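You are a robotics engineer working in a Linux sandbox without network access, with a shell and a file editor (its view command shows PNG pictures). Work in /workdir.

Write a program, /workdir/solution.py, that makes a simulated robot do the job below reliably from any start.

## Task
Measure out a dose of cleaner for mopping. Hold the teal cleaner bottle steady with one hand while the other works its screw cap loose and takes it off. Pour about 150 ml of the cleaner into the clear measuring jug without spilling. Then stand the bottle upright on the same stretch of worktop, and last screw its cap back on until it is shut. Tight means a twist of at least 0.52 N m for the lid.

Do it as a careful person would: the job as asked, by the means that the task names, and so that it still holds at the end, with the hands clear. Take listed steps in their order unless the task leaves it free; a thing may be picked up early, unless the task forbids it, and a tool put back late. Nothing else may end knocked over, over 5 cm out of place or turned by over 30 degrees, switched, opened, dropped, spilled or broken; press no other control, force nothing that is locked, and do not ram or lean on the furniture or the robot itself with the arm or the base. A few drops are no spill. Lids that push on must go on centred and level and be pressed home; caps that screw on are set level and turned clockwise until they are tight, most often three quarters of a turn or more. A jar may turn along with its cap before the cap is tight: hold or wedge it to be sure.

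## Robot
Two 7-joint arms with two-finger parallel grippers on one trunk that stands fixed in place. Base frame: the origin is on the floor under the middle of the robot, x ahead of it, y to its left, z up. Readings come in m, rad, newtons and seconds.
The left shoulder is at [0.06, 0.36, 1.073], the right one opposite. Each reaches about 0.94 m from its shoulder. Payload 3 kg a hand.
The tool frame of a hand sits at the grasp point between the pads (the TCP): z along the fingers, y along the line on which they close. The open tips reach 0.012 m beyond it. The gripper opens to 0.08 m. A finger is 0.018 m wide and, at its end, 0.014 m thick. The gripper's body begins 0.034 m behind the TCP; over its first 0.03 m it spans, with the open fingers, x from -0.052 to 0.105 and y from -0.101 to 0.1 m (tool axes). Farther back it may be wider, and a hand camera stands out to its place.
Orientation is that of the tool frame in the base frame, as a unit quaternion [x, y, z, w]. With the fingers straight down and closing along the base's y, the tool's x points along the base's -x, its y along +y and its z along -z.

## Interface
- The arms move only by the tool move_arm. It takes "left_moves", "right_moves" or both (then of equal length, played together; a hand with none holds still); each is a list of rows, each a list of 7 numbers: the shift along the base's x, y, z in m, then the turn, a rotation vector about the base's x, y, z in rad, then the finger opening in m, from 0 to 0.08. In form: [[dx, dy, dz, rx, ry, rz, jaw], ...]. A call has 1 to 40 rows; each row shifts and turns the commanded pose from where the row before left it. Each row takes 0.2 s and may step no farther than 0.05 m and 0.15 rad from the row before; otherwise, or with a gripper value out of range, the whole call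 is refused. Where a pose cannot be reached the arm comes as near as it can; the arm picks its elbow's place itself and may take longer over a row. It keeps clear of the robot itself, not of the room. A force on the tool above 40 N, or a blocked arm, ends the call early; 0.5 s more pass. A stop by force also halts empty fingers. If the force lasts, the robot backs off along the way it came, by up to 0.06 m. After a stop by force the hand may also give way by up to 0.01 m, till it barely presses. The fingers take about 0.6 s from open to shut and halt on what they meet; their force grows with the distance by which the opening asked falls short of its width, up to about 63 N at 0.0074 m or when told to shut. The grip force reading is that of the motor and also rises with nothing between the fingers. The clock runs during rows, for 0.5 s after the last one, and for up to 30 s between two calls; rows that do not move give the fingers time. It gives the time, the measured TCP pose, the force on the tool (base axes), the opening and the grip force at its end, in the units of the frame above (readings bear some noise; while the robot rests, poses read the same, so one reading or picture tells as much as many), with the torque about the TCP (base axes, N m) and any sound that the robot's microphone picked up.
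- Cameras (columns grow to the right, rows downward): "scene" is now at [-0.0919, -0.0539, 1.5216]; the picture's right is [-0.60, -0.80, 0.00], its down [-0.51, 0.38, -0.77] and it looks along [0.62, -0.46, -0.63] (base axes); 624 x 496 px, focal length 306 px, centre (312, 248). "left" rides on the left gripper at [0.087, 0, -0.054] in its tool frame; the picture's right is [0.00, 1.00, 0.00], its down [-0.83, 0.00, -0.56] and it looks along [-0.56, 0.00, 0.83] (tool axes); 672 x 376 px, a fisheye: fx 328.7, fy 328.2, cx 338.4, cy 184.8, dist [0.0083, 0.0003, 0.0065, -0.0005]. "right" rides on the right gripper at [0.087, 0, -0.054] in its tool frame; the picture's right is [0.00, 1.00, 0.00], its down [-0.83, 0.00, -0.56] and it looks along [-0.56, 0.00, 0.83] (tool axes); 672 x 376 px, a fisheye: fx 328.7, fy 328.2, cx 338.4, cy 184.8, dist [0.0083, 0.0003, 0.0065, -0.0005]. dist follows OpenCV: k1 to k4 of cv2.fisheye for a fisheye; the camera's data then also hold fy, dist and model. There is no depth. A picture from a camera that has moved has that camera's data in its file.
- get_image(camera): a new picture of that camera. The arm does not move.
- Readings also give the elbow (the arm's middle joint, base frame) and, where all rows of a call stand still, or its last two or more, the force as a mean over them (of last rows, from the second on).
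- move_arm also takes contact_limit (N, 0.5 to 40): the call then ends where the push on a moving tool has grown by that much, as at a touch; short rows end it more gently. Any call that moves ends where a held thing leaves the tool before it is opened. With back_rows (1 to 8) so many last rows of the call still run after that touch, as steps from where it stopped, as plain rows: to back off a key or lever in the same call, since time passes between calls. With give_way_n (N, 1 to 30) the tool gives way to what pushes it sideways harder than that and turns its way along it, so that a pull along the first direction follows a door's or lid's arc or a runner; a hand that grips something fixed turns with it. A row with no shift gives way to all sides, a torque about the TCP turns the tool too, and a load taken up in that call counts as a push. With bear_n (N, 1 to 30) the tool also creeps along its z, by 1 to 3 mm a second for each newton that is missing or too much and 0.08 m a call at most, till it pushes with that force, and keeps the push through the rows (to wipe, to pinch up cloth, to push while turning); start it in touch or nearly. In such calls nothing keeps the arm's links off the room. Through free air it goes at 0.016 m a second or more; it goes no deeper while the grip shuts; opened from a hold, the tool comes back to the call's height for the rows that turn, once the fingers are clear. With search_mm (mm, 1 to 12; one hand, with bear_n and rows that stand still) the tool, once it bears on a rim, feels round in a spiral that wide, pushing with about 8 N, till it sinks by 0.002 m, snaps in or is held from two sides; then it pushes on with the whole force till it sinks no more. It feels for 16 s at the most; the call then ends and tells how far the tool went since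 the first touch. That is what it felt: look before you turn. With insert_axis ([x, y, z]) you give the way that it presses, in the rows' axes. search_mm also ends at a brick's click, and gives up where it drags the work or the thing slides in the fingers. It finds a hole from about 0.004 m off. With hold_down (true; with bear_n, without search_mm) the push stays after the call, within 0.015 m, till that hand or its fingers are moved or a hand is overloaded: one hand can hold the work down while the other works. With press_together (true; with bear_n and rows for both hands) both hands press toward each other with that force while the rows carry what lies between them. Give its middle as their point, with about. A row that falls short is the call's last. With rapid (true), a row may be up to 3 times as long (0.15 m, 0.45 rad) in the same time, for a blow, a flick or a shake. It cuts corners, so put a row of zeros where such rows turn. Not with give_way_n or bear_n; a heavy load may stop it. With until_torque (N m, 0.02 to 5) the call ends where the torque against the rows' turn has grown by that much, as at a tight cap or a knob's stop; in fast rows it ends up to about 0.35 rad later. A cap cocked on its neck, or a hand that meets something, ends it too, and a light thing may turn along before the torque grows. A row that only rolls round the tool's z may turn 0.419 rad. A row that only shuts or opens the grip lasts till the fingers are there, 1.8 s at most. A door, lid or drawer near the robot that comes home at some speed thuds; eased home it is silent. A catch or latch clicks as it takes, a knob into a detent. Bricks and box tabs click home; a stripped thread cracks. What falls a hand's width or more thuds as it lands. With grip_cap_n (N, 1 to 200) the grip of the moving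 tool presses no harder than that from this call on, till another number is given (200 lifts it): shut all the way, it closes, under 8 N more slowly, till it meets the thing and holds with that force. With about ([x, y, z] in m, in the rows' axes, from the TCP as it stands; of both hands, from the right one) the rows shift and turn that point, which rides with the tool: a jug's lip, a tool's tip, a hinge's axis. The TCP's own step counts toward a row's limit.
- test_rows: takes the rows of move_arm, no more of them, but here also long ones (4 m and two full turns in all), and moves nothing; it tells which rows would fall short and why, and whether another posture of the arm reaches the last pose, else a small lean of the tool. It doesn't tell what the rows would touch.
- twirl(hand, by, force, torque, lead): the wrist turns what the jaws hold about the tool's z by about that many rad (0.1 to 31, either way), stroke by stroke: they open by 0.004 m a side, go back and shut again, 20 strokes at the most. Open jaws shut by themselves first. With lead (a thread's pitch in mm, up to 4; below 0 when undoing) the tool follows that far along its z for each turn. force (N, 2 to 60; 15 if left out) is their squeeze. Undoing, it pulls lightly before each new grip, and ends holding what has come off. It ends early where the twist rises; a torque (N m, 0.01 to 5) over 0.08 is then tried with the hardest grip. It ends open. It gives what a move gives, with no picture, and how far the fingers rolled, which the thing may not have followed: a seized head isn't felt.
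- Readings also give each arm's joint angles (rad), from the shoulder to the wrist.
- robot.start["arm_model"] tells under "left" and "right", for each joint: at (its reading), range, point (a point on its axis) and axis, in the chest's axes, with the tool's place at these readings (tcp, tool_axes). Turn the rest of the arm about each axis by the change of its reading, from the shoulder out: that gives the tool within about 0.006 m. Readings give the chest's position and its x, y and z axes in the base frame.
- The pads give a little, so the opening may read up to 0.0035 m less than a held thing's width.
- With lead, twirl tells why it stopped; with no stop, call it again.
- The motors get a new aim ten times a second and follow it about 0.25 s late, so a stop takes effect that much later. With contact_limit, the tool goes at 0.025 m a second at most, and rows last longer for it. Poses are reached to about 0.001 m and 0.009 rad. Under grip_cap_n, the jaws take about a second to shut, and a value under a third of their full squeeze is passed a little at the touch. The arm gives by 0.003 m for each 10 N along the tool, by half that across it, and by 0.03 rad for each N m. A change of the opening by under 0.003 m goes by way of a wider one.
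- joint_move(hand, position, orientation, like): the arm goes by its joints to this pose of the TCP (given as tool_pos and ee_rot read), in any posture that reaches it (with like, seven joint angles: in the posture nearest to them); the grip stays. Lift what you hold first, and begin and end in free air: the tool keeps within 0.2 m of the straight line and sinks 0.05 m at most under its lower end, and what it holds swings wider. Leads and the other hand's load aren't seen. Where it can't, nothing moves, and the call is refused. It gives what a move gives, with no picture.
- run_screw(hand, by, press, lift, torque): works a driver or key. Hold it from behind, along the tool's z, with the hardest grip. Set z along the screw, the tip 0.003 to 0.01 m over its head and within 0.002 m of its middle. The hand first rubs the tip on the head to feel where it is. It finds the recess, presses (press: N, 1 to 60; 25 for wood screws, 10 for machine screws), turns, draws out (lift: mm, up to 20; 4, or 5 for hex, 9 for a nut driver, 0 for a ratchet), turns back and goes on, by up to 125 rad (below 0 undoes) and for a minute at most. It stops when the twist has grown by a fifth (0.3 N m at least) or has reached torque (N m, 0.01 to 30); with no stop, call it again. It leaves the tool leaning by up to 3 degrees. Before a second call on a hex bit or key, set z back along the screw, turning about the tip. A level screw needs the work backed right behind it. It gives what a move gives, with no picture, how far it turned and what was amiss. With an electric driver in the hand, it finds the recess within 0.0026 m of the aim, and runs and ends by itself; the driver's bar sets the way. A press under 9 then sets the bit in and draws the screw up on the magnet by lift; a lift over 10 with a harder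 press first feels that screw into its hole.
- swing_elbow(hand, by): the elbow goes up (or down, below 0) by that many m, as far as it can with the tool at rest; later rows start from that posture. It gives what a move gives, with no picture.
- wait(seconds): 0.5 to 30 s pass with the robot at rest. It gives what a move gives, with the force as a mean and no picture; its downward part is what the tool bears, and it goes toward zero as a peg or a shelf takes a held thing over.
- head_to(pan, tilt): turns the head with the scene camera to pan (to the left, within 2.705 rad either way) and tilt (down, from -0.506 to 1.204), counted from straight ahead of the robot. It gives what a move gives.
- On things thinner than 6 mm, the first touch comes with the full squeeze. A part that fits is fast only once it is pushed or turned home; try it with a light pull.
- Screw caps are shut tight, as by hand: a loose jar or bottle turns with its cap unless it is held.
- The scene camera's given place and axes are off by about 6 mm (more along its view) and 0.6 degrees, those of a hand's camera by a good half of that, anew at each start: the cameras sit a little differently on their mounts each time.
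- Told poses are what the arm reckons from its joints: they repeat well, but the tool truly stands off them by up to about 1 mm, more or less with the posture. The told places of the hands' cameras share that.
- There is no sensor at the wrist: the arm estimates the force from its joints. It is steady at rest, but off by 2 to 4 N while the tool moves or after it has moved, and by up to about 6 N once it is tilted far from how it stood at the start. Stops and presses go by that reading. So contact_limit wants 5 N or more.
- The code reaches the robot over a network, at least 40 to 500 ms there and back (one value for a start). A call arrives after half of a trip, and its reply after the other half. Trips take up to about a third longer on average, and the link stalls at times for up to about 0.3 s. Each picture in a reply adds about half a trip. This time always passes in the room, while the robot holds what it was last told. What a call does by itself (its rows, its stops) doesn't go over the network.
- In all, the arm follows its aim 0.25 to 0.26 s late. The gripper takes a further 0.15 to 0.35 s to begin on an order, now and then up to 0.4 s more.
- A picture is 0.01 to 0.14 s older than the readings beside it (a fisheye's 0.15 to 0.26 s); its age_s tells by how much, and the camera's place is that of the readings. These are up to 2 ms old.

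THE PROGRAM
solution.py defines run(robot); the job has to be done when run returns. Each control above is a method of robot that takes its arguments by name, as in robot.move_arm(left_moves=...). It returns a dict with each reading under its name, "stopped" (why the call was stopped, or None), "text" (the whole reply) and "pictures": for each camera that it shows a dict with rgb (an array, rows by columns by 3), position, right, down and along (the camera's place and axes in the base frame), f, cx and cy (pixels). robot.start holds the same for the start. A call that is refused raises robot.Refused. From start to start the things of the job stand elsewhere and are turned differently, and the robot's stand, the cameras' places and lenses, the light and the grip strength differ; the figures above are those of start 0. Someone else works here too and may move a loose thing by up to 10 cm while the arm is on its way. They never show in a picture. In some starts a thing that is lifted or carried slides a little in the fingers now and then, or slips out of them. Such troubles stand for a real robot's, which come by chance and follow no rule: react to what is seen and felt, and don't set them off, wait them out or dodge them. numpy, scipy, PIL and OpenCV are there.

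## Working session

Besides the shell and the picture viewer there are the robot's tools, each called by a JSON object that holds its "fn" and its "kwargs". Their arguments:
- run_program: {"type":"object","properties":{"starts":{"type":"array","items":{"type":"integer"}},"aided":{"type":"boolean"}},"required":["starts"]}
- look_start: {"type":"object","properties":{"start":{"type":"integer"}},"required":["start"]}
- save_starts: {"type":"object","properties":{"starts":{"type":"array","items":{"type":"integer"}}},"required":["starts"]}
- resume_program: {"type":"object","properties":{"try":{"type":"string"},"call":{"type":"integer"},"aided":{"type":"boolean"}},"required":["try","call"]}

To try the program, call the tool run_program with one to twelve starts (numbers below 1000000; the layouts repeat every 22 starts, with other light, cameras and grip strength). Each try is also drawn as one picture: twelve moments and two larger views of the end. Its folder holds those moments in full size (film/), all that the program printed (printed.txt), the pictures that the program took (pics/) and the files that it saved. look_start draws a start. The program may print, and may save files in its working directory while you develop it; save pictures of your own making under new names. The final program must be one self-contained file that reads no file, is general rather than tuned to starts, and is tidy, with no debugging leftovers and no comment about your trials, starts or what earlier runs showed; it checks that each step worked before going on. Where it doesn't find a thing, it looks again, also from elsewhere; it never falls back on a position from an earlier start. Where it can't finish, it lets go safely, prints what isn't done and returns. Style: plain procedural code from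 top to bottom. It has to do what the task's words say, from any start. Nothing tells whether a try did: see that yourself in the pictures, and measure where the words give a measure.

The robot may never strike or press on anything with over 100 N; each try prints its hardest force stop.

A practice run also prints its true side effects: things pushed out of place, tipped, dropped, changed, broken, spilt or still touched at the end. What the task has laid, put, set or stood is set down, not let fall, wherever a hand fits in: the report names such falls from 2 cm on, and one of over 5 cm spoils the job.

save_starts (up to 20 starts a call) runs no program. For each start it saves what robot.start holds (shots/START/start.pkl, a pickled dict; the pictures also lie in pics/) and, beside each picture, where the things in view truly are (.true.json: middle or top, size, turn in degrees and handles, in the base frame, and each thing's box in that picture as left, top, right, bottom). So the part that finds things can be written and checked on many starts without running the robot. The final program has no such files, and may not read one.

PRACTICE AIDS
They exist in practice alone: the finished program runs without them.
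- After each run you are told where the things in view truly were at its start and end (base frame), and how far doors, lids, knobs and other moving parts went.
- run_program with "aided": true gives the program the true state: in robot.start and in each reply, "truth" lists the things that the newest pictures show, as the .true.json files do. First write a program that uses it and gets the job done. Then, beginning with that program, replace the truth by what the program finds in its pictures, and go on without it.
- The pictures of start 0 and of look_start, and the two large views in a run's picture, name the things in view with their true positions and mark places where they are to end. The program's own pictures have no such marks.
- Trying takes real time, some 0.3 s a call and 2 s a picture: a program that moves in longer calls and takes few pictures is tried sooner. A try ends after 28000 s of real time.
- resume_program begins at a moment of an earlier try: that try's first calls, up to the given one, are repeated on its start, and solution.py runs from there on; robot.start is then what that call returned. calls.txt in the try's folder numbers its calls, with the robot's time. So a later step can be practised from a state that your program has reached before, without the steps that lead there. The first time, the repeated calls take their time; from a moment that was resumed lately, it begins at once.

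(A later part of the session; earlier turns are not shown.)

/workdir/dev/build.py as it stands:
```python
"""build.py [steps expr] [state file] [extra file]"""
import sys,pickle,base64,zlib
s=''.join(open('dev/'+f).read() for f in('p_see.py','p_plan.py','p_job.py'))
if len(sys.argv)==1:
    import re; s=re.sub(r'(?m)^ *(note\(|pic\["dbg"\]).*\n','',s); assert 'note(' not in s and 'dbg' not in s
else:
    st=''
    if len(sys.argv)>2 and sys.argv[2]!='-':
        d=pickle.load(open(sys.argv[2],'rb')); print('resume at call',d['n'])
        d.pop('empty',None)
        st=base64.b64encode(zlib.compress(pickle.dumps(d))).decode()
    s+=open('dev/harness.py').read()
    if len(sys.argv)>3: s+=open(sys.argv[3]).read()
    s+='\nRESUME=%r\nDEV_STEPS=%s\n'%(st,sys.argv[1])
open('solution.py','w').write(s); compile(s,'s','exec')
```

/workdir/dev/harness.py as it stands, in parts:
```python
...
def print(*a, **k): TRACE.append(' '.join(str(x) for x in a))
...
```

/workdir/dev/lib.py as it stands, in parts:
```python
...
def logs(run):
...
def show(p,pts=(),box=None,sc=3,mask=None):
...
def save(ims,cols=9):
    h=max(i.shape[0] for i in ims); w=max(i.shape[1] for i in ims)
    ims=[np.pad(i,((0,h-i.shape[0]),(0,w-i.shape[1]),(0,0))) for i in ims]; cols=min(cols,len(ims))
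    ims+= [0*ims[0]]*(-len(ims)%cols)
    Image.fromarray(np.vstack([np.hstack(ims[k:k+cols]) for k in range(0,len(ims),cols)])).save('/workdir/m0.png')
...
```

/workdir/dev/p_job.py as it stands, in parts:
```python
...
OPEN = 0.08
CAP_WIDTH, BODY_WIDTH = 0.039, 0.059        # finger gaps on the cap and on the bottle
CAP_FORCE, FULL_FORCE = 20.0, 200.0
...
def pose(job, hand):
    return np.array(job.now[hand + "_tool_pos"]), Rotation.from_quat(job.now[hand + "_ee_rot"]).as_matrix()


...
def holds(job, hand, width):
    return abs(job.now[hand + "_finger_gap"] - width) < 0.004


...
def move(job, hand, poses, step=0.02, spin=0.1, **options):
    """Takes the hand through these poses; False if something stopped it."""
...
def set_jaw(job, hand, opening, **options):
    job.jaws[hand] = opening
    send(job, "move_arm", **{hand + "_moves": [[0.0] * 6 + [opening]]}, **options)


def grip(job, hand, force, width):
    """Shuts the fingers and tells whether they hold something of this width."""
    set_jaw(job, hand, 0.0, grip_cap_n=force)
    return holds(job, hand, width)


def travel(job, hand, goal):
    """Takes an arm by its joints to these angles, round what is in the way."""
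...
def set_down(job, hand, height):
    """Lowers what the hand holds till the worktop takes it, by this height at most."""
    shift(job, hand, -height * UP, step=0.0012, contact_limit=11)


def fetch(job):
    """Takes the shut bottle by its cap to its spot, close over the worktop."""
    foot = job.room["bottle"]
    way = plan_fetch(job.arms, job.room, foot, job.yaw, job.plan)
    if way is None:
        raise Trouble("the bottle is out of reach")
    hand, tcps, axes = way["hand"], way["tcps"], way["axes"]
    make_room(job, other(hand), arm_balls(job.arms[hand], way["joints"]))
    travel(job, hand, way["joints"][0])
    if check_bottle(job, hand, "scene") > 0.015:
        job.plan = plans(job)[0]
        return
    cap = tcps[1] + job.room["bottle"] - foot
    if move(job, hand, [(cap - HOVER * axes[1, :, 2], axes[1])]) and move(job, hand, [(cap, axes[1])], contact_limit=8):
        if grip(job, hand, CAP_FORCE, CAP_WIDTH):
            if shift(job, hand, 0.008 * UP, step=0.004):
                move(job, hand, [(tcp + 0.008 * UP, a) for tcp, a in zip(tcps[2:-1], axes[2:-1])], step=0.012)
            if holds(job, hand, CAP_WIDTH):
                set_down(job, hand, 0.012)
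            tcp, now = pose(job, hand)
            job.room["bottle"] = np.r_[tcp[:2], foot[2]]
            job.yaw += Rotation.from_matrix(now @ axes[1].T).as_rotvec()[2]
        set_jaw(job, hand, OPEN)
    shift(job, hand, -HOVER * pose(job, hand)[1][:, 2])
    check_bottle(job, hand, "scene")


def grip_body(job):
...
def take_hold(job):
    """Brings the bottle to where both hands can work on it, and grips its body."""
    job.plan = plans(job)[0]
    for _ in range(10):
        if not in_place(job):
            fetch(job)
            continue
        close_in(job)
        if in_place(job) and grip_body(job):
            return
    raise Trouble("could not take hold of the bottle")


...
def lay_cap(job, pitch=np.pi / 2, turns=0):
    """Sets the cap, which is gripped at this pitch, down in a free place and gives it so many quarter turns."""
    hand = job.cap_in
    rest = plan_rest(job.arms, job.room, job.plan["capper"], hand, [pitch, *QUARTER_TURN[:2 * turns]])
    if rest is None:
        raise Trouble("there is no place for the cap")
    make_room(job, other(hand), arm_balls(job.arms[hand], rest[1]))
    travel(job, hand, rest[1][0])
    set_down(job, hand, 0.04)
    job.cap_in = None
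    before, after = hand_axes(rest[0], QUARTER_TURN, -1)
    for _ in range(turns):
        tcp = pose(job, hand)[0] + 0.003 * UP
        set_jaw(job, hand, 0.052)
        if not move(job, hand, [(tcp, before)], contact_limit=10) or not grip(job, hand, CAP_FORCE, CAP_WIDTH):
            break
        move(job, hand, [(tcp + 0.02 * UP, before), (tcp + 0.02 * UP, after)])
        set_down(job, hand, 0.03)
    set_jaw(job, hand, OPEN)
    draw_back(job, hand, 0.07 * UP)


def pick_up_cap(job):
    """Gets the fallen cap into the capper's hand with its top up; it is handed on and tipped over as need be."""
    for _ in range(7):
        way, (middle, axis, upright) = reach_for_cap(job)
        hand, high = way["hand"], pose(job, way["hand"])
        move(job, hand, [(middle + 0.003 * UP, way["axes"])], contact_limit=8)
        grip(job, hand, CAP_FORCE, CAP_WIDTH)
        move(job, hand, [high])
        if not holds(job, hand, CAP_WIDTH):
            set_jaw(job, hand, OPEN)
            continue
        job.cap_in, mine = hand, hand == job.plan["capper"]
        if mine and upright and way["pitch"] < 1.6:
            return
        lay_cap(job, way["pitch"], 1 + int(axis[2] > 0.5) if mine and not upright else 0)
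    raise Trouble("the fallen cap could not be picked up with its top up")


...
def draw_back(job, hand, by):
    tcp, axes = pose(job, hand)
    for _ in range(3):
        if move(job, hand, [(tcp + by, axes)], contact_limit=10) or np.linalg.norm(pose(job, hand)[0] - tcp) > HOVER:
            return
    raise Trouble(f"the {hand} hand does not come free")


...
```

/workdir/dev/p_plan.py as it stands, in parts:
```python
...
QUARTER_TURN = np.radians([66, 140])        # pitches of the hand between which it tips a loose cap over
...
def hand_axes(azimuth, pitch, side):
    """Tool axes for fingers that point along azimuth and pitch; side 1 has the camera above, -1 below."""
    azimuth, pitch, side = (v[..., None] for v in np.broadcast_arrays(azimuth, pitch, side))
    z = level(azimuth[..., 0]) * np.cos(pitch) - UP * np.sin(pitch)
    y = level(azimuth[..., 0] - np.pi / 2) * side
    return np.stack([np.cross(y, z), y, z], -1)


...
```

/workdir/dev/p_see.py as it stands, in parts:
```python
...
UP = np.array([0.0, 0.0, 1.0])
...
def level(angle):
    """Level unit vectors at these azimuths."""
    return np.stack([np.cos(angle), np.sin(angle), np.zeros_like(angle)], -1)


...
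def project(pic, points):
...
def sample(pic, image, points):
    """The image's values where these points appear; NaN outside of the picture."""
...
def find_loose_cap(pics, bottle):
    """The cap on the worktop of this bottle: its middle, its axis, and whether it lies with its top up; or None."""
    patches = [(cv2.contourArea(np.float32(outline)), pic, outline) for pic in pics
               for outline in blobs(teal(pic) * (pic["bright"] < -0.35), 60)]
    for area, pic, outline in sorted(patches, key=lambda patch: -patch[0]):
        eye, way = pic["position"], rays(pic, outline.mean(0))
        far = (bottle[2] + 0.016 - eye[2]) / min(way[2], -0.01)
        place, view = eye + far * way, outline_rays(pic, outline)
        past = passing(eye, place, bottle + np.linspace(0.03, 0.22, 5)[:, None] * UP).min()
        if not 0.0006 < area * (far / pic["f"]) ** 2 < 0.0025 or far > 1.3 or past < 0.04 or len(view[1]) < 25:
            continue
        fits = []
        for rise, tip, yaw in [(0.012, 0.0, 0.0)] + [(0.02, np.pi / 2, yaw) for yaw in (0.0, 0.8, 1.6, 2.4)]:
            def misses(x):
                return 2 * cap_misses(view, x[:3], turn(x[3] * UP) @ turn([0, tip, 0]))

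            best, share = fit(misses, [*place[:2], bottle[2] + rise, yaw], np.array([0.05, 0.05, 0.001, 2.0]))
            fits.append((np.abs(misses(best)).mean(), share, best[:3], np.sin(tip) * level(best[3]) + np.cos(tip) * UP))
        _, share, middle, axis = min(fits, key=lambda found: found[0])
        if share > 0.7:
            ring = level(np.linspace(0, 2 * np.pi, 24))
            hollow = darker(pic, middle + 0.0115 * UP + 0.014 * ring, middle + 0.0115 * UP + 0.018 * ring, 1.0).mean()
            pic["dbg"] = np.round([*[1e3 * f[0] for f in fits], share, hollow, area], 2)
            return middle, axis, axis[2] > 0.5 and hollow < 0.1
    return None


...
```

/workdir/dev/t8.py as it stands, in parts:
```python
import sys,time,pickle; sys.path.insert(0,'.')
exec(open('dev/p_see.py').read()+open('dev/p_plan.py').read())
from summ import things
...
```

```bash
cd /workdir; cat runs/035_start221/trace.txt | grep -v " jm " | cut -c1-250
```

```text
#246 pic left cap_on_neck<screw_cap_on 
#247 move_arm set_jaw<let_go_of_bottle<recover_cap<screw_cap_on t639.4 r [0.5898, 0.1408, 1.037] F [-1.8, -0.6, 2.5] Tz 0.32 g 0.08 
#248 move_arm draw_back<let_go_of_bottle<recover_cap t643.9 r [0.4999, 0.1414, 1.0357] F [-1.1, -0.5, 1.8] Tz 0.22 g 0.08 
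#249 pic left check_bottle<let_go_of_bottle<recover_cap<screw_cap_on 
#250 pic right check_bottle<let_go_of_bottle<recover_cap<screw_cap_on 
    bottle [0.6113 0.1409 0.9095] 0.9816 0.0032
    shutting left 0.6887
#251 pic scene reach_for_cap<pick_up_cap<recover_cap<screw_cap_on 
#252 pic left reach_for_cap<pick_up_cap<recover_cap<screw_cap_on 
#253 pic right reach_for_cap<pick_up_cap<recover_cap<screw_cap_on 
    cap None
    pick right 10.2211 2.2689
#260 pic right reach_for_cap<pick_up_cap<recover_cap<screw_cap_on 
    cap (array([ 0.6894, -0.2151,  0.9238]), array([0., 0., 1.]), np.False_)
    pick right 9.8471 2.2689
#262 pic right reach_for_cap<pick_up_cap<recover_cap<screw_cap_on 
#263 move_arm pick_up_cap<recover_cap<screw_cap_on t673.5 r [0.6899, -0.2142, 0.9262] F [0.0, -0.4, 1.4] Tz -0.06 g 0.08 
#264 move_arm set_jaw<grip<pick_up_cap<recover_cap t677.7 r [0.69, -0.2143, 0.9261] F [0.9, -1.3, 0.9] Tz 0.12 g 0.039  |l [ 0.69  -0.215  0.924] y-111 t174
#265 move_arm pick_up_cap<recover_cap<screw_cap_on t681.2 r [0.6496, -0.364, 1.1278] F [1.2, 1.7, 0.2] Tz -0.09 g 0.039  |l [ 0.649 -0.365  1.126] y-111 t173
#279 move_arm shift<set_down<lay_cap t710.4 r [0.5978, 0.3277, 0.9258] F [0.5, 0.1, 2.2] Tz 0.05 g 0.039 ('stopped', "stopped in row 35 (right hand): the force on the tool changed by as much as was asked; the commanded pose now lies on the row's li")
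#280 move_arm set_jaw<lay_cap<pick_up_cap<recover_cap t711.7 r [0.5978, 0.3276, 0.9257] F [0.4, -0.3, 1.8] Tz 0.02 g 0.0796  |l [0.597 0.327 0.922] y-166 t180
#281 move_arm draw_back<lay_cap<pick_up_cap t715.4 r [0.598, 0.3278, 0.9956] F [1.3, -2.6, 1.0] Tz 0.06 g 0.0796 
#282 pic scene reach_for_cap<pick_up_cap<recover_cap<screw_cap_on 
#283 pic left reach_for_cap<pick_up_cap<recover_cap<screw_cap_on 
#284 pic right reach_for_cap<pick_up_cap<recover_cap<screw_cap_on 
    cap (array([0.597 , 0.3265, 0.9248]), array([0., 0., 1.]), np.False_)
    pick left 0.4302 1.5708
#292 pic left reach_for_cap<pick_up_cap<recover_cap<screw_cap_on 
#293 move_arm pick_up_cap<recover_cap<screw_cap_on t741.9 l [0.5978, 0.3262, 0.9266] F [0.2, -1.9, 0.7] Tz 0.03 g 0.08 
#294 move_arm set_jaw<grip<pick_up_cap<recover_cap t745.8 l [0.5979, 0.3261, 0.9265] F [0.7, -2.1, 1.1] Tz 0.12 g 0.0393  |l [0.597 0.326 0.922] y-166 t180
#295 move_arm pick_up_cap<recover_cap<screw_cap_on t749.3 l [0.5972, 0.3273, 1.1847] F [0.7, -1.6, -0.6] Tz 0.01 g 0.0393  |l [0.597 0.327 1.181] y-166 t180
#297 joint_move travel<lay_cap<pick_up_cap<recover_cap t752.2 l [0.6337, 0.3649, 1.0411] F [-0.6, -1.5, 0.0] Tz 0.11 g 0.0256 ('stopped', 'stopped (left hand): the held thing left the tool; the commanded pose is now the measured one') ('heard', 'thud
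#301 move_arm shift<set_down<lay_cap t764.4 l [0.6371, 0.4172, 0.9227] F [-2.7, -3.5, 8.0] Tz 0.16 g 0.0 
#302 move_arm set_jaw<lay_cap<pick_up_cap<recover_cap t766.3 l [0.6369, 0.4173, 0.9227] F [-1.0, -1.4, -1.2] Tz 0.11 g 0.0519 
#303 move_arm lay_cap<pick_up_cap<recover_cap t767.7 l [0.6381, 0.4156, 0.9237] F [-1.0, -2.2, 1.1] Tz -0.08 g 0.0517 ('stopped', "stopped in row 4 (left hand): the force on the tool changed by as much as was asked; the commanded pose now lies on the
#304 move_arm set_jaw<lay_cap<pick_up_cap<recover_cap t769.0 l [0.6376, 0.4162, 0.9237] F [-1.4, -0.1, -1.8] Tz -0.15 g 0.08 
#305 move_arm draw_back<lay_cap<pick_up_cap t772.7 l [0.6379, 0.4163, 0.9935] F [-0.8, -0.6, -2.2] Tz -0.16 g 0.08 
#306 pic scene reach_for_cap<pick_up_cap<recover_cap<screw_cap_on 
#307 pic left reach_for_cap<pick_up_cap<recover_cap<screw_cap_on 
#308 pic right reach_for_cap<pick_up_cap<recover_cap<screw_cap_on 
    cap (array([0.6478, 0.3337, 0.9231]), array([0., 0., 1.]), np.False_)
    pick left 0.4734 1.5708
#311 pic left reach_for_cap<pick_up_cap<recover_cap<screw_cap_on 
#312 move_arm pick_up_cap<recover_cap<screw_cap_on t789.5 l [0.6492, 0.3311, 0.9271] F [-1.3, -0.4, 0.0] Tz -0.05 g 0.08 
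#313 move_arm set_jaw<grip<pick_up_cap<recover_cap t793.4 l [0.6492, 0.3311, 0.9272] F [-1.5, -0.6, 0.2] Tz -0.05 g 0.0393  |l [0.648 0.331 0.922] y-118 t180
#314 move_arm pick_up_cap<recover_cap<screw_cap_on t797.1 l [0.6475, 0.3337, 1.1834] F [-0.1, -0.8, -1.3] Tz 0.04 g 0.0393  |l [0.647 0.333 1.178] y-118 t179
#317 move_arm shift<set_down<lay_cap t807.9 l [0.6377, 0.4174, 0.9274] F [-1.1, -1.2, 0.7] Tz -0.05 g 0.0393 ('stopped', "stopped in row 33 (left hand): the force on the tool changed by as much as was asked; the commanded pose now lies on the row's l
#318 move_arm set_jaw<lay_cap<pick_up_cap<recover_cap t809.2 l [0.6377, 0.4174, 0.9273] F [-0.9, -0.9, -0.2] Tz 0.05 g 0.0524  |l [0.637 0.416 0.922] y-38 t180
#319 move_arm lay_cap<pick_up_cap<recover_cap t811.1 l [0.6367, 0.4177, 0.9301] F [-0.2, -0.3, -1.8] Tz 0.02 g 0.0524 
#320 move_arm set_jaw<grip<lay_cap<pick_up_cap t813.1 l [0.6367, 0.4178, 0.9301] F [-0.2, -0.4, -1.8] Tz -0.02 g 0.0391  |l [0.637 0.417 0.922] y-38 t180
#321 move_arm lay_cap<pick_up_cap<recover_cap t817.0 l [0.6379, 0.4174, 0.9503] F [1.4, 0.3, 0.7] Tz 0.01 g 0.0391  |l [0.636 0.41  0.948] y-18 t106
#322 move_arm shift<set_down<lay_cap t821.6 l [0.6382, 0.4181, 0.9335] F [1.5, 0.9, 0.8] Tz 0.16 g 0.0391 ('stopped', "stopped in row 19 (left hand): the force on the tool changed by as much as was asked; the commanded pose now lies on the row's lin"
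#323 move_arm set_jaw<lay_cap<pick_up_cap<recover_cap t822.7 l [0.6384, 0.4169, 0.9337] F [0.6, 0.7, 0.4] Tz 0.12 g 0.0522  |l [0.638 0.416 0.93 ] y-10 t90
#324 move_arm lay_cap<pick_up_cap<recover_cap t826.3 l [0.6382, 0.4187, 0.9364] F [-1.6, -0.6, -0.5] Tz -0.16 g 0.0522 
#325 move_arm set_jaw<grip<lay_cap<pick_up_cap t828.5 l [0.638, 0.4187, 0.9364] F [-1.3, -0.3, -0.9] Tz -0.14 g 0.0391 
#326 move_arm lay_cap<pick_up_cap<recover_cap t832.3 l [0.6387, 0.4183, 0.9561] F [1.5, 0.1, 2.6] Tz 0.05 g 0.0391  |l [0.637 0.412 0.956] y16 t17
#327 move_arm shift<set_down<lay_cap t838.5 l [0.6387, 0.4178, 0.927] F [-0.5, 0.0, 5.7] Tz 0.05 g 0.0391  |l [0.637 0.411 0.927] y16 t17
#328 move_arm set_jaw<lay_cap<pick_up_cap<recover_cap t840.9 l [0.6387, 0.4178, 0.927] F [0.1, -0.5, 1.1] Tz -0.01 g 0.0796  |l [0.637 0.406 0.922] y18 t0
#329 move_arm draw_back<lay_cap<pick_up_cap t844.5 l [0.6383, 0.418, 0.9949] F [1.3, 0.7, 0.6] Tz -0.08 g 0.0796 
#330 pic scene reach_for_cap<pick_up_cap<recover_cap<screw_cap_on 
#331 pic left reach_for_cap<pick_up_cap<recover_cap<screw_cap_on 
#332 pic right reach_for_cap<pick_up_cap<recover_cap<screw_cap_on 
    cap (array([0.6357, 0.406 , 0.9195]), array([0., 0., 1.]), np.True_)
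    pick left 0.5799 1.5708
#335 pic left reach_for_cap<pick_up_cap<recover_cap<screw_cap_on 
#336 move_arm pick_up_cap<recover_cap<screw_cap_on t860.4 l [0.6358, 0.405, 0.9247] F [-0.3, -0.5, 0.1] Tz 0.09 g 0.0796 
#337 move_arm set_jaw<grip<pick_up_cap<recover_cap t864.3 l [0.6357, 0.405, 0.9248] F [-0.2, -0.2, 0.3] Tz 0.1 g 0.0391  |l [0.637 0.405 0.922] y19 t0
#338 move_arm pick_up_cap<recover_cap<screw_cap_on t867.8 l [0.6351, 0.4066, 1.1796] F [-0.8, -1.0, -0.8] Tz -0.1 g 0.0391  |l [0.637 0.406 1.177] y19 t0
#341 move_arm shift<set_down<lay_cap t879.1 l [0.6378, 0.4175, 0.9249] F [-1.3, -1.8, 1.1] Tz -0.02 g 0.0391 ('stopped', "stopped in row 35 (left hand): the force on the tool changed by as much as was asked; the commanded pose now lies on the row's l
#342 move_arm set_jaw<lay_cap<pick_up_cap<recover_cap t880.4 l [0.6377, 0.4175, 0.9248] F [-1.5, -1.7, 0.6] Tz -0.05 g 0.052  |l [0.638 0.418 0.922] y99 t0
#343 move_arm lay_cap<pick_up_cap<recover_cap t882.3 l [0.6377, 0.4172, 0.9282] F [-0.8, -1.1, -1.7] Tz -0.06 g 0.052 
#344 move_arm set_jaw<grip<lay_cap<pick_up_cap t884.4 l [0.6376, 0.4174, 0.9281] F [-1.0, -1.1, -1.3] Tz -0.11 g 0.0391  |l [0.638 0.419 0.922] y99 t0
#345 move_arm lay_cap<pick_up_cap<recover_cap t888.1 l [0.6382, 0.4177, 0.9473] F [0.9, 0.4, 0.3] Tz 0.0 g 0.0391  |l [0.637 0.412 0.944] y131 t74
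#346 move_arm shift<set_down<lay_cap t892.0 l [0.6382, 0.4183, 0.9349] F [0.1, 0.4, 1.0] Tz 0.18 g 0.0391 ('stopped', "stopped in row 16 (left hand): the force on the tool changed by as much as was asked; the commanded pose now lies on the row's lin"
#347 move_arm set_jaw<lay_cap<pick_up_cap<recover_cap t893.3 l [0.6382, 0.4183, 0.9349] F [0.2, 0.5, 0.7] Tz 0.14 g 0.052  |l [0.632 0.414 0.93 ] y171 t90
#348 move_arm lay_cap<pick_up_cap<recover_cap t896.9 l [0.638, 0.4177, 0.9381] F [-0.3, -0.4, -1.2] Tz -0.08 g 0.052  |l [0.635 0.414 0.93 ] y171 t90
#349 move_arm set_jaw<grip<lay_cap<pick_up_cap t898.8 l [0.638, 0.4178, 0.9381] F [-0.3, -0.8, -0.7] Tz -0.17 g 0.0391  |l [0.637 0.412 0.93 ] y166 t89
#350 move_arm lay_cap<pick_up_cap<recover_cap t902.5 l [0.6381, 0.4184, 0.957] F [1.0, 0.0, 1.5] Tz -0.02 g 0.0391  |l [0.637 0.409 0.96 ] y-113 t163
#351 move_arm shift<set_down<lay_cap t908.5 l [0.6379, 0.4183, 0.9257] F [0.3, 1.4, 1.7] Tz 0.15 g 0.0391  |l [0.636 0.409 0.929] y-113 t163
#352 move_arm set_jaw<lay_cap<pick_up_cap<recover_cap t910.3 l [0.6379, 0.4182, 0.9258] F [0.5, 1.3, 1.7] Tz 0.12 g 0.0796  |l [0.637 0.409 0.922] y-113 t180
#353 move_arm draw_back<lay_cap<pick_up_cap t914.0 l [0.6379, 0.4182, 0.9961] F [-0.3, 0.6, 1.2] Tz 0.15 g 0.0796 
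#354 pic scene reach_for_cap<pick_up_cap<recover_cap<screw_cap_on 
#355 pic left reach_for_cap<pick_up_cap<recover_cap<screw_cap_on 
#356 pic right reach_for_cap<pick_up_cap<recover_cap<screw_cap_on 
    cap (array([0.6356, 0.4099, 0.9252]), array([0., 0., 1.]), np.False_)
    pick left 0.418 1.5708
#359 pic left reach_for_cap<pick_up_cap<recover_cap<screw_cap_on 
#360 move_arm pick_up_cap<recover_cap<screw_cap_on t930.1 l [0.6378, 0.4087, 0.9251] F [-1.0, 0.0, 1.4] Tz 0.03 g 0.0796 
#361 move_arm set_jaw<grip<pick_up_cap<recover_cap t934.0 l [0.6377, 0.4086, 0.9251] F [-0.7, 0.2, 0.5] Tz 0.01 g 0.0393  |l [0.637 0.408 0.922] y-113 t180
#362 move_arm pick_up_cap<recover_cap<screw_cap_on t937.7 l [0.6366, 0.4098, 1.1855] F [-0.6, -1.6, -1.0] Tz -0.07 g 0.0393  |l [0.636 0.409 1.182] y-114 t180
#365 move_arm shift<set_down<lay_cap t948.9 l [0.6378, 0.4177, 0.9251] F [-1.2, -1.5, -0.2] Tz 0.01 g 0.0393 ('stopped', "stopped in row 34 (left hand): the force on the tool changed by as much as was asked; the commanded pose now lies on the row's l
#366 move_arm set_jaw<lay_cap<pick_up_cap<recover_cap t950.0 l [0.6368, 0.4173, 0.9249] F [-0.4, -0.3, -0.8] Tz 0.03 g 0.0524  |l [0.637 0.417 0.922] y-34 t180
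#367 move_arm lay_cap<pick_up_cap<recover_cap t951.9 l [0.6384, 0.4178, 0.9281] F [-0.6, -2.1, -1.4] Tz -0.04 g 0.0524 
#368 move_arm set_jaw<grip<lay_cap<pick_up_cap t954.0 l [0.6384, 0.4179, 0.9281] F [-0.2, -1.9, -1.5] Tz -0.04 g 0.0394  |l [0.638 0.417 0.922] y-34 t180
#369 move_arm lay_cap<pick_up_cap<recover_cap t957.9 l [0.638, 0.4184, 0.948] F [0.5, -0.6, 0.9] Tz 0.04 g 0.0394  |l [0.637 0.413 0.947] y-17 t106
#370 move_arm shift<set_down<lay_cap t962.2 l [0.6374, 0.4188, 0.9329] F [-0.2, 2.0, 1.6] Tz 0.25 g 0.0394 ('stopped', "stopped in row 18 (left hand): the force on the tool changed by as much as was asked; the commanded pose now lies on the row's lin
#371 move_arm set_jaw<lay_cap<pick_up_cap<recover_cap t963.3 l [0.6377, 0.4178, 0.9328] F [-0.1, 1.3, -0.2] Tz 0.21 g 0.0524  |l [0.632 0.421 0.93 ] y-9 t90
#372 move_arm lay_cap<pick_up_cap<recover_cap t966.8 l [0.6377, 0.419, 0.9352] F [0.9, 0.4, -1.3] Tz -0.12 g 0.0524  |l [0.632 0.421 0.93 ] y-11 t90
#373 move_arm set_jaw<grip<lay_cap<pick_up_cap t968.9 l [0.6376, 0.4193, 0.9352] F [1.1, 0.3, -1.5] Tz -0.12 g 0.039  |l [0.638 0.419 0.93 ] y-9 t89
#374 move_arm lay_cap<pick_up_cap<recover_cap t972.8 l [0.6378, 0.4192, 0.9559] F [0.6, 0.1, 0.7] Tz 0.1 g 0.039  |l [0.637 0.414 0.954] y17 t15
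#375 move_arm shift<set_down<lay_cap t978.9 l [0.6377, 0.4186, 0.9287] F [-1.4, 0.0, 10.3] Tz 0.1 g 0.039  |l [0.637 0.414 0.927] y17 t15
#376 move_arm set_jaw<lay_cap<pick_up_cap<recover_cap t980.8 l [0.6376, 0.4185, 0.9288] F [-0.1, -0.3, 1.4] Tz 0.21 g 0.08  |l [0.636 0.41  0.922] y18 t0
#377 move_arm draw_back<lay_cap<pick_up_cap t984.5 l [0.6374, 0.4188, 0.9944] F [1.5, 0.0, 0.3] Tz -0.06 g 0.08 
#378 pic scene reach_for_cap<pick_up_cap<recover_cap<screw_cap_on 
#379 pic left reach_for_cap<pick_up_cap<recover_cap<screw_cap_on 
#380 pic right reach_for_cap<pick_up_cap<recover_cap<screw_cap_on 
    cap (array([0.6346, 0.4103, 0.9197]), array([0., 0., 1.]), np.True_)
    pick left 0.5726 1.5708
#383 pic left reach_for_cap<pick_up_cap<recover_cap<screw_cap_on 
#384 move_arm pick_up_cap<recover_cap<screw_cap_on t1000.3 l [0.6359, 0.4087, 0.9254] F [0.2, 0.2, 0.2] Tz 0.07 g 0.08 
#385 move_arm set_jaw<grip<pick_up_cap<recover_cap t1004.2 l [0.6359, 0.4087, 0.9254] F [0.2, 0.3, 0.5] Tz 0.02 g 0.0391  |l [0.636 0.408 0.922] y18 t0
#386 move_arm pick_up_cap<recover_cap<screw_cap_on t1007.7 l [0.6343, 0.4099, 1.179] F [0.9, -1.8, -0.4] Tz -0.06 g 0.0391  |l [0.635 0.41  1.176] y18 t0
#389 move_arm shift<set_down<lay_cap t1019.0 l [0.6373, 0.4175, 0.9252] F [-0.2, -1.3, -0.1] Tz -0.08 g 0.0391 ('stopped', "stopped in row 35 (left hand): the force on the tool changed by as much as was asked; the commanded pose now lies on the row's
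#390 move_arm set_jaw<lay_cap<pick_up_cap<recover_cap t1020.5 l [0.6374, 0.4174, 0.9251] F [-0.3, -1.4, -0.2] Tz -0.07 g 0.0522 
#391 move_arm lay_cap<pick_up_cap<recover_cap t1022.4 l [0.6378, 0.4171, 0.9282] F [-0.6, -2.0, -1.4] Tz -0.05 g 0.0522 
#392 move_arm set_jaw<grip<lay_cap<pick_up_cap t1024.5 l [0.6378, 0.4172, 0.9283] F [-0.7, -2.1, -0.5] Tz -0.06 g 0.0393  |l [0.638 0.417 0.922] y98 t0
#393 move_arm lay_cap<pick_up_cap<recover_cap t1028.2 l [0.6371, 0.4181, 0.9478] F [-0.7, -0.7, 0.6] Tz 0.14 g 0.0393  |l [0.636 0.412 0.945] y129 t74
#394 move_arm shift<set_down<lay_cap t1032.0 l [0.6374, 0.4186, 0.9345] F [1.2, 1.0, 3.5] Tz -0.03 g 0.0393 ('stopped', "stopped in row 16 (left hand): the force on the tool changed by as much as was asked; the commanded pose now lies on the row's li
#395 move_arm set_jaw<lay_cap<pick_up_cap<recover_cap t1033.3 l [0.6377, 0.4176, 0.9343] F [1.5, 1.1, 2.1] Tz -0.12 g 0.0524  |l [0.631 0.414 0.93 ] y-10 t90
#396 move_arm lay_cap<pick_up_cap<recover_cap t1036.8 l [0.6375, 0.4193, 0.9376] F [-1.4, -0.5, -1.5] Tz 0.01 g 0.0524 
#397 move_arm set_jaw<grip<lay_cap<pick_up_cap t1038.9 l [0.6374, 0.4193, 0.9373] F [-1.6, -0.8, -1.6] Tz -0.05 g 0.0389  |l [0.637 0.414 0.93 ] y-9 t90
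#398 move_arm lay_cap<pick_up_cap<recover_cap t1042.8 l [0.6375, 0.4185, 0.9573] F [0.6, -0.2, 0.2] Tz 0.1 g 0.0389  |l [0.636 0.411 0.96 ] y-54 t164
#399 move_arm shift<set_down<lay_cap t1049.0 l [0.6373, 0.4181, 0.9262] F [-0.5, -0.5, 1.1] Tz 0.25 g 0.0389  |l [0.636 0.41  0.928] y-54 t164
#400 move_arm set_jaw<lay_cap<pick_up_cap<recover_cap t1050.8 l [0.6373, 0.4181, 0.926] F [0.1, -0.1, 1.1] Tz 0.08 g 0.08  |l [0.639 0.412 0.922] y-55 t180
#401 move_arm draw_back<lay_cap<pick_up_cap t1054.5 l [0.6371, 0.4184, 0.9956] F [1.2, -0.2, -0.5] Tz 0.08 g 0.08 
#402 pic scene reach_for_cap<pick_up_cap<recover_cap<screw_cap_on 
#403 pic left reach_for_cap<pick_up_cap<recover_cap<screw_cap_on 
#404 pic right reach_for_cap<pick_up_cap<recover_cap<screw_cap_on 
    cap (array([0.6371, 0.412 , 0.9251]), array([0., 0., 1.]), np.False_)
    pick left 0.4211 1.5708
#407 pic left reach_for_cap<pick_up_cap<recover_cap<screw_cap_on 
#408 move_arm pick_up_cap<recover_cap<screw_cap_on t1070.6 l [0.6392, 0.4109, 0.9265] F [-0.4, -1.6, -0.9] Tz 0.03 g 0.08 
#409 move_arm set_jaw<grip<pick_up_cap<recover_cap t1074.5 l [0.6393, 0.4109, 0.9267] F [-0.1, -0.7, -0.8] Tz -0.02 g 0.0387  |l [0.639 0.411 0.922] y-54 t180
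#410 move_arm pick_up_cap<recover_cap<screw_cap_on t1076.6 l [0.6385, 0.4111, 1.0335] F [-1.0, 0.0, -0.4] Tz 0.02 g 0.0238 ('stopped', 'stopped in row 7 (left hand): the held thing left the tool; the commanded pose is now the measured one')  |l [0.64
#411 move_arm set_jaw<pick_up_cap<recover_cap<screw_cap_on t1078.1 l [0.6383, 0.411, 1.0321] F [-1.2, -0.3, -0.5] Tz -0.06 g 0.0798 
Could not screw cap on: the fallen cap could not be picked up with its top up.
```

```bash
cd /workdir; cat > dev/v4.py <<'EOF'
exec(open('/workdir/dev/lib.py').read())
L=logs('035_start221'); ims=[]
for k in [260,262,283,292,311,331,335,355,359,383]:
    p=L[k]; f=find_loose_cap([p],p['e']['room']['bottle'])
    if not f: print(k,None); continue
    c=f[0]; u=project(p,c).astype(int); w=max(int(0.035*p['f']/np.linalg.norm(c-p['position'])),20)
    ring=level(np.linspace(0,6.28,24))
    prof=[np.nanmean(sample(p,p['bright'],c+0.0115*UP+r*ring)) for r in (0.002,0.006,0.010,0.012,0.014,0.016,0.017,0.018)]
    print(k,f,p['dbg'],np.round(prof,2))
    q=dict(p,rgb=np.clip(p['rgb']*1.8,0,255).astype(np.uint8))
    ims+=[cv2.resize(show(q,[],(max(u[0]-w,0),max(u[1]-w,0),u[0]+w,u[1]+w),sc=3),(256,256))]
save(ims,5)
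EOF
python3 dev/v4.py
```

```text
260 (array([ 0.6894, -0.2151,  0.9238]), array([0., 0., 1.]), np.False_) [   0.99    4.13    2.72    2.72    2.81    0.95    0.73 1574.  ] [-1.41 -1.67 -1.74 -1.72 -1.68 -1.5  -1.24 -0.96]
262 (array([ 0.69  , -0.2145,  0.9233]), array([0., 0., 1.]), np.False_) [   1.03    3.75    3.41    3.18    3.4     0.95    0.65 1488.5 ] [-1.27 -1.33 -1.52 -1.55 -1.57 -1.46 -1.22 -0.92]
283 None
292 (array([0.5984, 0.3273, 0.9231]), array([0., 0., 1.]), np.False_) [   0.78    3.74    3.72    6.45    3.67    1.      0.65 1362.5 ] [-1.5  -1.49 -1.61 -1.69 -1.73 -1.65 -1.43 -1.07]
311 (array([0.649 , 0.3315, 0.9241]), array([0., 0., 1.]), np.False_) [   0.88    3.88    3.82    6.74    3.63    0.99    0.73 1409.  ] [-1.55 -1.56 -1.67 -1.74 -1.81 -1.73 -1.45 -1.05]
331 (array([0.6357, 0.406 , 0.9195]), array([0., 0., 1.]), np.True_) [   0.26    4.67    4.5     4.67    4.65    1.     -0.   4412.5 ] [-0.69 -0.69 -0.7  -0.7  -0.71 -0.66 -0.61 -0.71]
335 (array([0.6358, 0.4052, 0.9221]), array([0., 0., 1.]), np.False_) [   0.68    4.01    3.93    5.91    3.68    1.      0.13 1367.  ] [-0.84 -0.83 -0.84 -0.85 -0.86 -0.78 -0.75 -0.73]
355 (array([0.6356, 0.4099, 0.9252]), array([0., 0., 1.]), np.False_) [   0.31    4.86    4.69    4.94    4.92    1.      0.73 4736.  ] [-1.14 -1.15 -1.21 -1.42 -1.75 -1.61 -1.32 -0.86]
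359 (array([0.6377, 0.4089, 0.9232]), array([0., 0., 1.]), np.False_) [   0.93    3.71    4.06    6.81    3.59    0.99    0.69 1361.5 ] [-1.57 -1.59 -1.7  -1.82 -1.87 -1.72 -1.44 -1.07]
383 (array([0.6356, 0.4098, 0.9218]), array([0., 0., 1.]), np.False_) [   0.65    3.87    3.76    5.77    3.7     1.      0.12 1363.  ] [-0.85 -0.84 -0.85 -0.85 -0.87 -0.78 -0.76 -0.74]
```

View /workdir/m0.png

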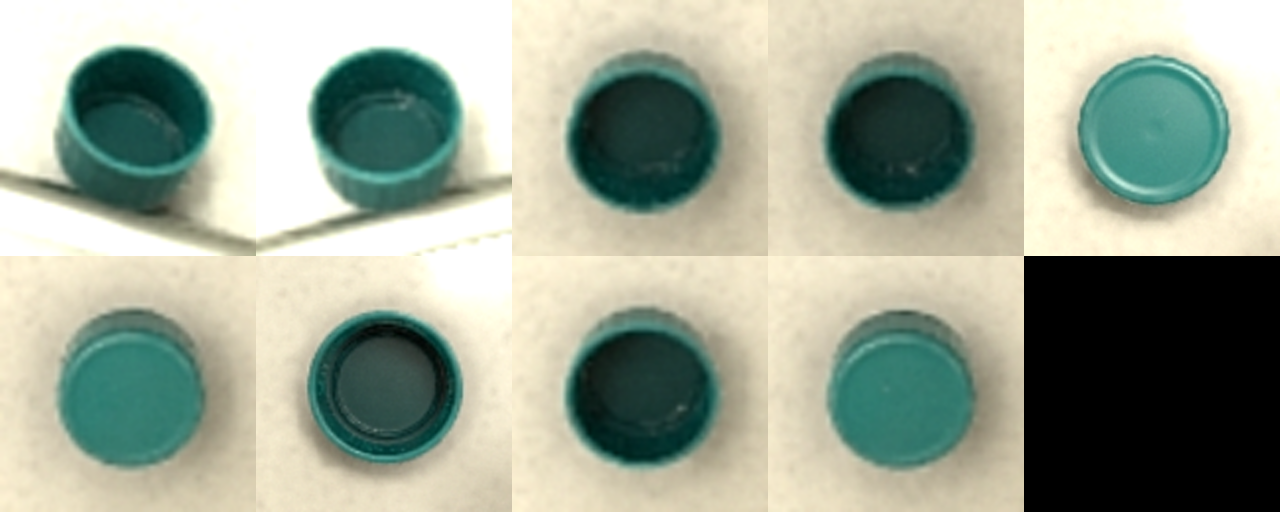

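```bash
cd /workdir; python3 - <<'EOF'
s=open('dev/p_see.py').read()
s=s.replace('hollow < 0.1','hollow < 0.35')
open('dev/p_see.py','w').write(s)
s=open('dev/p_job.py').read()
old=s[s.index('''    travel(job, hand, rest[1][0])
'''):s.index('''    set_jaw(job, hand, OPEN)
    draw_back(job, hand, 0.07 * UP)


def pick_up_cap''')]
new='''    travel(job, hand, rest[1][0])
    job.cap_in = None
    before, after = hand_axes(rest[0], QUARTER_TURN, -1)
    while holds(job, hand, CAP_WIDTH):
        set_down(job, hand, pose(job, hand)[0][2] - job.room["corner"][2] - 0.01)
        if not turns:
            break
        turns, tcp = turns - 1, pose(job, hand)[0] + 0.003 * UP
        set_jaw(job, hand, 0.052)
        if move(job, hand, [(tcp, before)], contact_limit=10) and grip(job, hand, CAP_FORCE, CAP_WIDTH):
            move(job, hand, [(tcp + 0.02 * UP, before), (tcp + 0.02 * UP, after)])
'''
s=s.replace(old,new).replace('''    for _ in range(7):
        way, (middle''','''    for _ in range(10):
        way, (middle''')
open('dev/p_job.py','w').write(s)
EOF
python3 dev/build.py '[screw_cap_on, let_go_of_cap, let_go_of_bottle]' runs/032_start221/state_measure_out.pkl
```

```text
resume at call 240
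```

{"fn": "resume_program", "kwargs": {"try": "032_start221", "call": 271, "aided": true}}

```text
start 221: the program ran to its end; ended at 919 s after 117 calls; force stops 0; side effects: none; picture: runs/036_start221/film.png
truly, at the start (base frame, m): cleaner bottle middle [0.597, 0.348, 1.034], turned -119.0 degrees; measuring jug middle [0.592, -0.081, 0.982], turned 106.0 degrees; left tea point worktop top [0.838, 0.172, 0.91], turned -90.0 degrees; lid middle [0.597, 0.348, 1.149], turned -119.0 degrees
truly, at the end (base frame, m): cleaner bottle middle [0.612, 0.14, 1.034], turned 179.0 degrees; measuring jug middle [0.592, -0.081, 0.982], turned 106.0 degrees; left tea point worktop top [0.838, 0.172, 0.91], turned -90.0 degrees; lid middle [0.612, 0.14, 1.15], turned 30.0 degrees; kettle switch middle [0.821, 0.235, 0.948], turned to 0.0 degrees (shut 0.0, open 14.0); kettle lid middle [0.919, 0.287, 1.125], turned to -0.0 degrees (shut 0.0, open 82.0); kettle middle [0.918, 0.259, 1.024], turned -90.0 degrees
truly, parts that move: kettle switch turns from 0 (shut) to 14 (open) degrees: 0 at the start, 0 to 0 on the way, 0 at the end; kettle lid turns from 0 (shut) to 82 (open) degrees: -0 at the start, -0 to -0 on the way, -0 at the end; tap spout turns from 0 (shut) to 60 (open) degrees: 0 at the start, 0 to 0 on the way, 0 at the end; tea point cupboard door turns from 0 (shut) to 94 (open) degrees: 0 at the start, 0 to 0 on the way, 0 at the end
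ml [] |
```

```bash
cd /workdir; cat runs/036_start221/trace.txt | grep -v " jm \| pic .*reach_for\|lay_cap" | cut -c1-250
```

```text
#246 pic left cap_on_neck<screw_cap_on 
#247 move_arm set_jaw<let_go_of_bottle<recover_cap<screw_cap_on t639.4 r [0.5898, 0.141, 1.037] F [-2.1, -0.9, 2.7] Tz 0.31 g 0.08 
#248 move_arm draw_back<let_go_of_bottle<recover_cap t643.9 r [0.4996, 0.1419, 1.0358] F [-1.3, -0.5, 1.7] Tz 0.2 g 0.08 
#249 pic left check_bottle<let_go_of_bottle<recover_cap<screw_cap_on 
#250 pic right check_bottle<let_go_of_bottle<recover_cap<screw_cap_on 
    bottle [0.6112 0.1409 0.9095] 0.8882 0.0032
    shutting left 0.6861
    cap None
    pick right 10.2211 2.2689
    cap (array([ 0.6886, -0.2157,  0.9236]), array([0., 0., 1.]), np.False_)
    pick right 9.8528 2.2689
#264 move_arm pick_up_cap<recover_cap<screw_cap_on t673.7 r [0.6906, -0.215, 0.9262] F [-0.1, -1.0, 0.4] Tz -0.05 g 0.08 
#265 move_arm set_jaw<grip<pick_up_cap<recover_cap t677.8 r [0.6906, -0.2152, 0.9259] F [0.8, -0.6, 0.0] Tz 0.24 g 0.0391  |l [ 0.69  -0.216  0.925] y-111 t175
#266 move_arm pick_up_cap<recover_cap<screw_cap_on t681.3 r [0.649, -0.3629, 1.1275] F [1.2, 0.7, -0.4] Tz 0.02 g 0.0391  |l [ 0.649 -0.363  1.126] y-111 t175
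    cap (array([0.5982, 0.3276, 0.925 ]), array([0., 0., 1.]), np.False_)
    pick left 0.4232 1.5708
#295 move_arm pick_up_cap<recover_cap<screw_cap_on t743.2 l [0.5994, 0.3289, 0.9248] F [0.1, -1.4, 0.6] Tz 0.14 g 0.08 
#296 move_arm set_jaw<grip<pick_up_cap<recover_cap t747.1 l [0.5995, 0.3289, 0.925] F [0.3, -1.4, 0.9] Tz 0.08 g 0.039  |l [0.598 0.328 0.922] y-160 t179
#297 move_arm pick_up_cap<recover_cap<screw_cap_on t750.8 l [0.5977, 0.3276, 1.1855] F [-0.3, -1.1, -1.2] Tz 0.04 g 0.039  |l [0.597 0.327 1.183] y-160 t180
    cap (array([0.6345, 0.4081, 0.9194]), array([0., 0., 1.]), np.True_)
    pick left 0.5817 1.5708
#319 move_arm pick_up_cap<recover_cap<screw_cap_on t813.3 l [0.6349, 0.4074, 0.9262] F [-1.2, -0.9, 0.3] Tz -0.02 g 0.08 
#320 move_arm set_jaw<grip<pick_up_cap<recover_cap t817.2 l [0.6344, 0.4067, 0.9258] F [-1.9, 0.5, -0.2] Tz 0.03 g 0.0384  |l [0.636 0.406 0.922] y0 t0
#321 move_arm pick_up_cap<recover_cap<screw_cap_on t820.7 l [0.6343, 0.4081, 1.1784] F [0.1, -0.3, -1.3] Tz 0.04 g 0.0384  |l [0.636 0.408 1.175] y0 t1
#330 pic left check_bottle<close_in<recover_cap<screw_cap_on 
#331 pic right check_bottle<close_in<recover_cap<screw_cap_on 
    bottle [0.6115 0.1399 0.9095] 179.3079 0.001
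#332 move_arm grip_body<recover_cap<screw_cap_on t836.6 r [0.5227, 0.1405, 1.0142] F [-2.3, -2.0, 2.4] Tz 0.21 g 0.08 
#333 move_arm grip_body<recover_cap<screw_cap_on t840.3 r [0.5942, 0.1399, 1.0152] F [-2.9, -0.9, 2.4] Tz 0.38 g 0.08 
#334 move_arm set_jaw<grip<grip_body<recover_cap t842.1 r [0.5941, 0.1403, 1.0154] F [-1.9, -0.5, 2.7] Tz 0.36 g 0.0595  |c [0.612 0.14  1.034] y179 t0
#335 pic right held_pose<grip_body<recover_cap<screw_cap_on 
#339 move_arm set_cap<screw_cap_on t848.0 l [0.6118, 0.1392, 1.2049] F [-0.6, -0.3, -0.6] Tz 0.03 g 0.0384  |l [0.612 0.137 1.201] y-66 t0
#340 pic left look_at_neck<set_cap<screw_cap_on 
    neck [0.6116 0.139  0.9095] (np.float64(0.86875), array([ 0.    , -0.0007,  0.0029,  0.0306]))
#341 move_arm set_cap<screw_cap_on t850.6 l [0.6117, 0.1395, 1.1749] F [-0.8, 0.1, 1.0] Tz 0.02 g 0.0384  |l [0.612 0.137 1.171] y-66 t0
#342 move_arm set_cap<screw_cap_on t853.3 l [0.6114, 0.1395, 1.1733] F [-0.1, -1.0, 0.6] Tz -0.04 g 0.0384 ('stopped', "stopped in row 10 (left hand): the force on the tool changed by as much as was asked; the commanded pose now lies on the row's lin
#343 move_arm set_cap<screw_cap_on t860.2 l [0.6113, 0.1422, 1.1561] F [-0.6, -1.1, 1.2] Tz 0.09 g 0.0384 ('stopped', 'stopped in row 2 (left hand): it sank and bears again, or is held from two sides; the commanded pose is now the measured one') ('th
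#344 move_arm set_jaw<tighten<screw_cap_on t861.6 l [0.6113, 0.1422, 1.156] F [-0.3, -0.9, 1.1] Tz 0.08 g 0.0381 
#345 twirl tighten<screw_cap_on t899.4 l [0.6106, 0.137, 1.1539] F [-5.0, -5.0, 2.5] Tz 0.01 g 0.058 ('stopped', 'the twist at the wrist rose to the torque asked for') ('fingers rolled', '4.73') ('strokes', '5')  |c [0.614 0.142 1.035] y180 t2 |l [0.
=== done screw_cap_on at call 345
#346 move_arm set_jaw<let_go_of_cap t900.5 l [0.6115, 0.138, 1.1537] F [-3.0, -2.7, 2.2] Tz -0.01 g 0.0498  |c [0.613 0.141 1.034] y180 t1 |l [0.614 0.142 1.15 ] y30 t1
#347 move_arm set_jaw<let_go_of_cap t901.6 l [0.6103, 0.1362, 1.154] F [-5.0, -5.3, 2.8] Tz 0.05 g 0.0631  |c [0.614 0.142 1.035] y180 t2 |l [0.618 0.145 1.151] y30 t2
#348 move_arm set_jaw<let_go_of_cap t902.7 l [0.612, 0.1398, 1.1526] F [0.4, -0.9, 0.5] Tz -0.09 g 0.0421  |c [0.612 0.14  1.034] y179 t0 |l [0.613 0.14  1.15 ] y30 t0
#349 move_arm let_go_of_cap t904.8 l [0.6117, 0.138, 1.1544] F [-0.6, 0.3, -1.5] Tz -0.13 g 0.0423 
#350 move_arm set_jaw<let_go_of_cap t905.9 l [0.6116, 0.1379, 1.1544] F [-1.2, 0.3, -1.5] Tz -0.15 g 0.0503 
#351 move_arm set_jaw<let_go_of_cap t907.2 l [0.6117, 0.138, 1.1544] F [-1.1, 0.8, -1.1] Tz -0.17 g 0.0643 
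#352 move_arm set_jaw<let_go_of_cap t908.5 l [0.6117, 0.138, 1.1544] F [-1.2, 0.9, -1.3] Tz -0.11 g 0.08 
#353 move_arm draw_back<let_go_of_cap t912.2 l [0.6112, 0.1383, 1.2247] F [-0.7, -1.7, -1.3] Tz 0.02 g 0.08 
=== done let_go_of_cap at call 353
#354 move_arm set_jaw<let_go_of_bottle t913.5 r [0.594, 0.1403, 1.0154] F [-2.0, -1.0, 2.5] Tz 0.23 g 0.08  |l [0.612 0.14  1.15 ] y30 t0
#355 move_arm draw_back<let_go_of_bottle t918.0 r [0.5042, 0.1411, 1.0146] F [-2.5, -1.0, 2.1] Tz 0.27 g 0.08 
#356 pic left check_bottle<let_go_of_bottle 
#357 pic right check_bottle<let_go_of_bottle 
    bottle [0.6114 0.1389 0.9095] 178.5853 0.0002
=== done let_go_of_bottle at call 357
```

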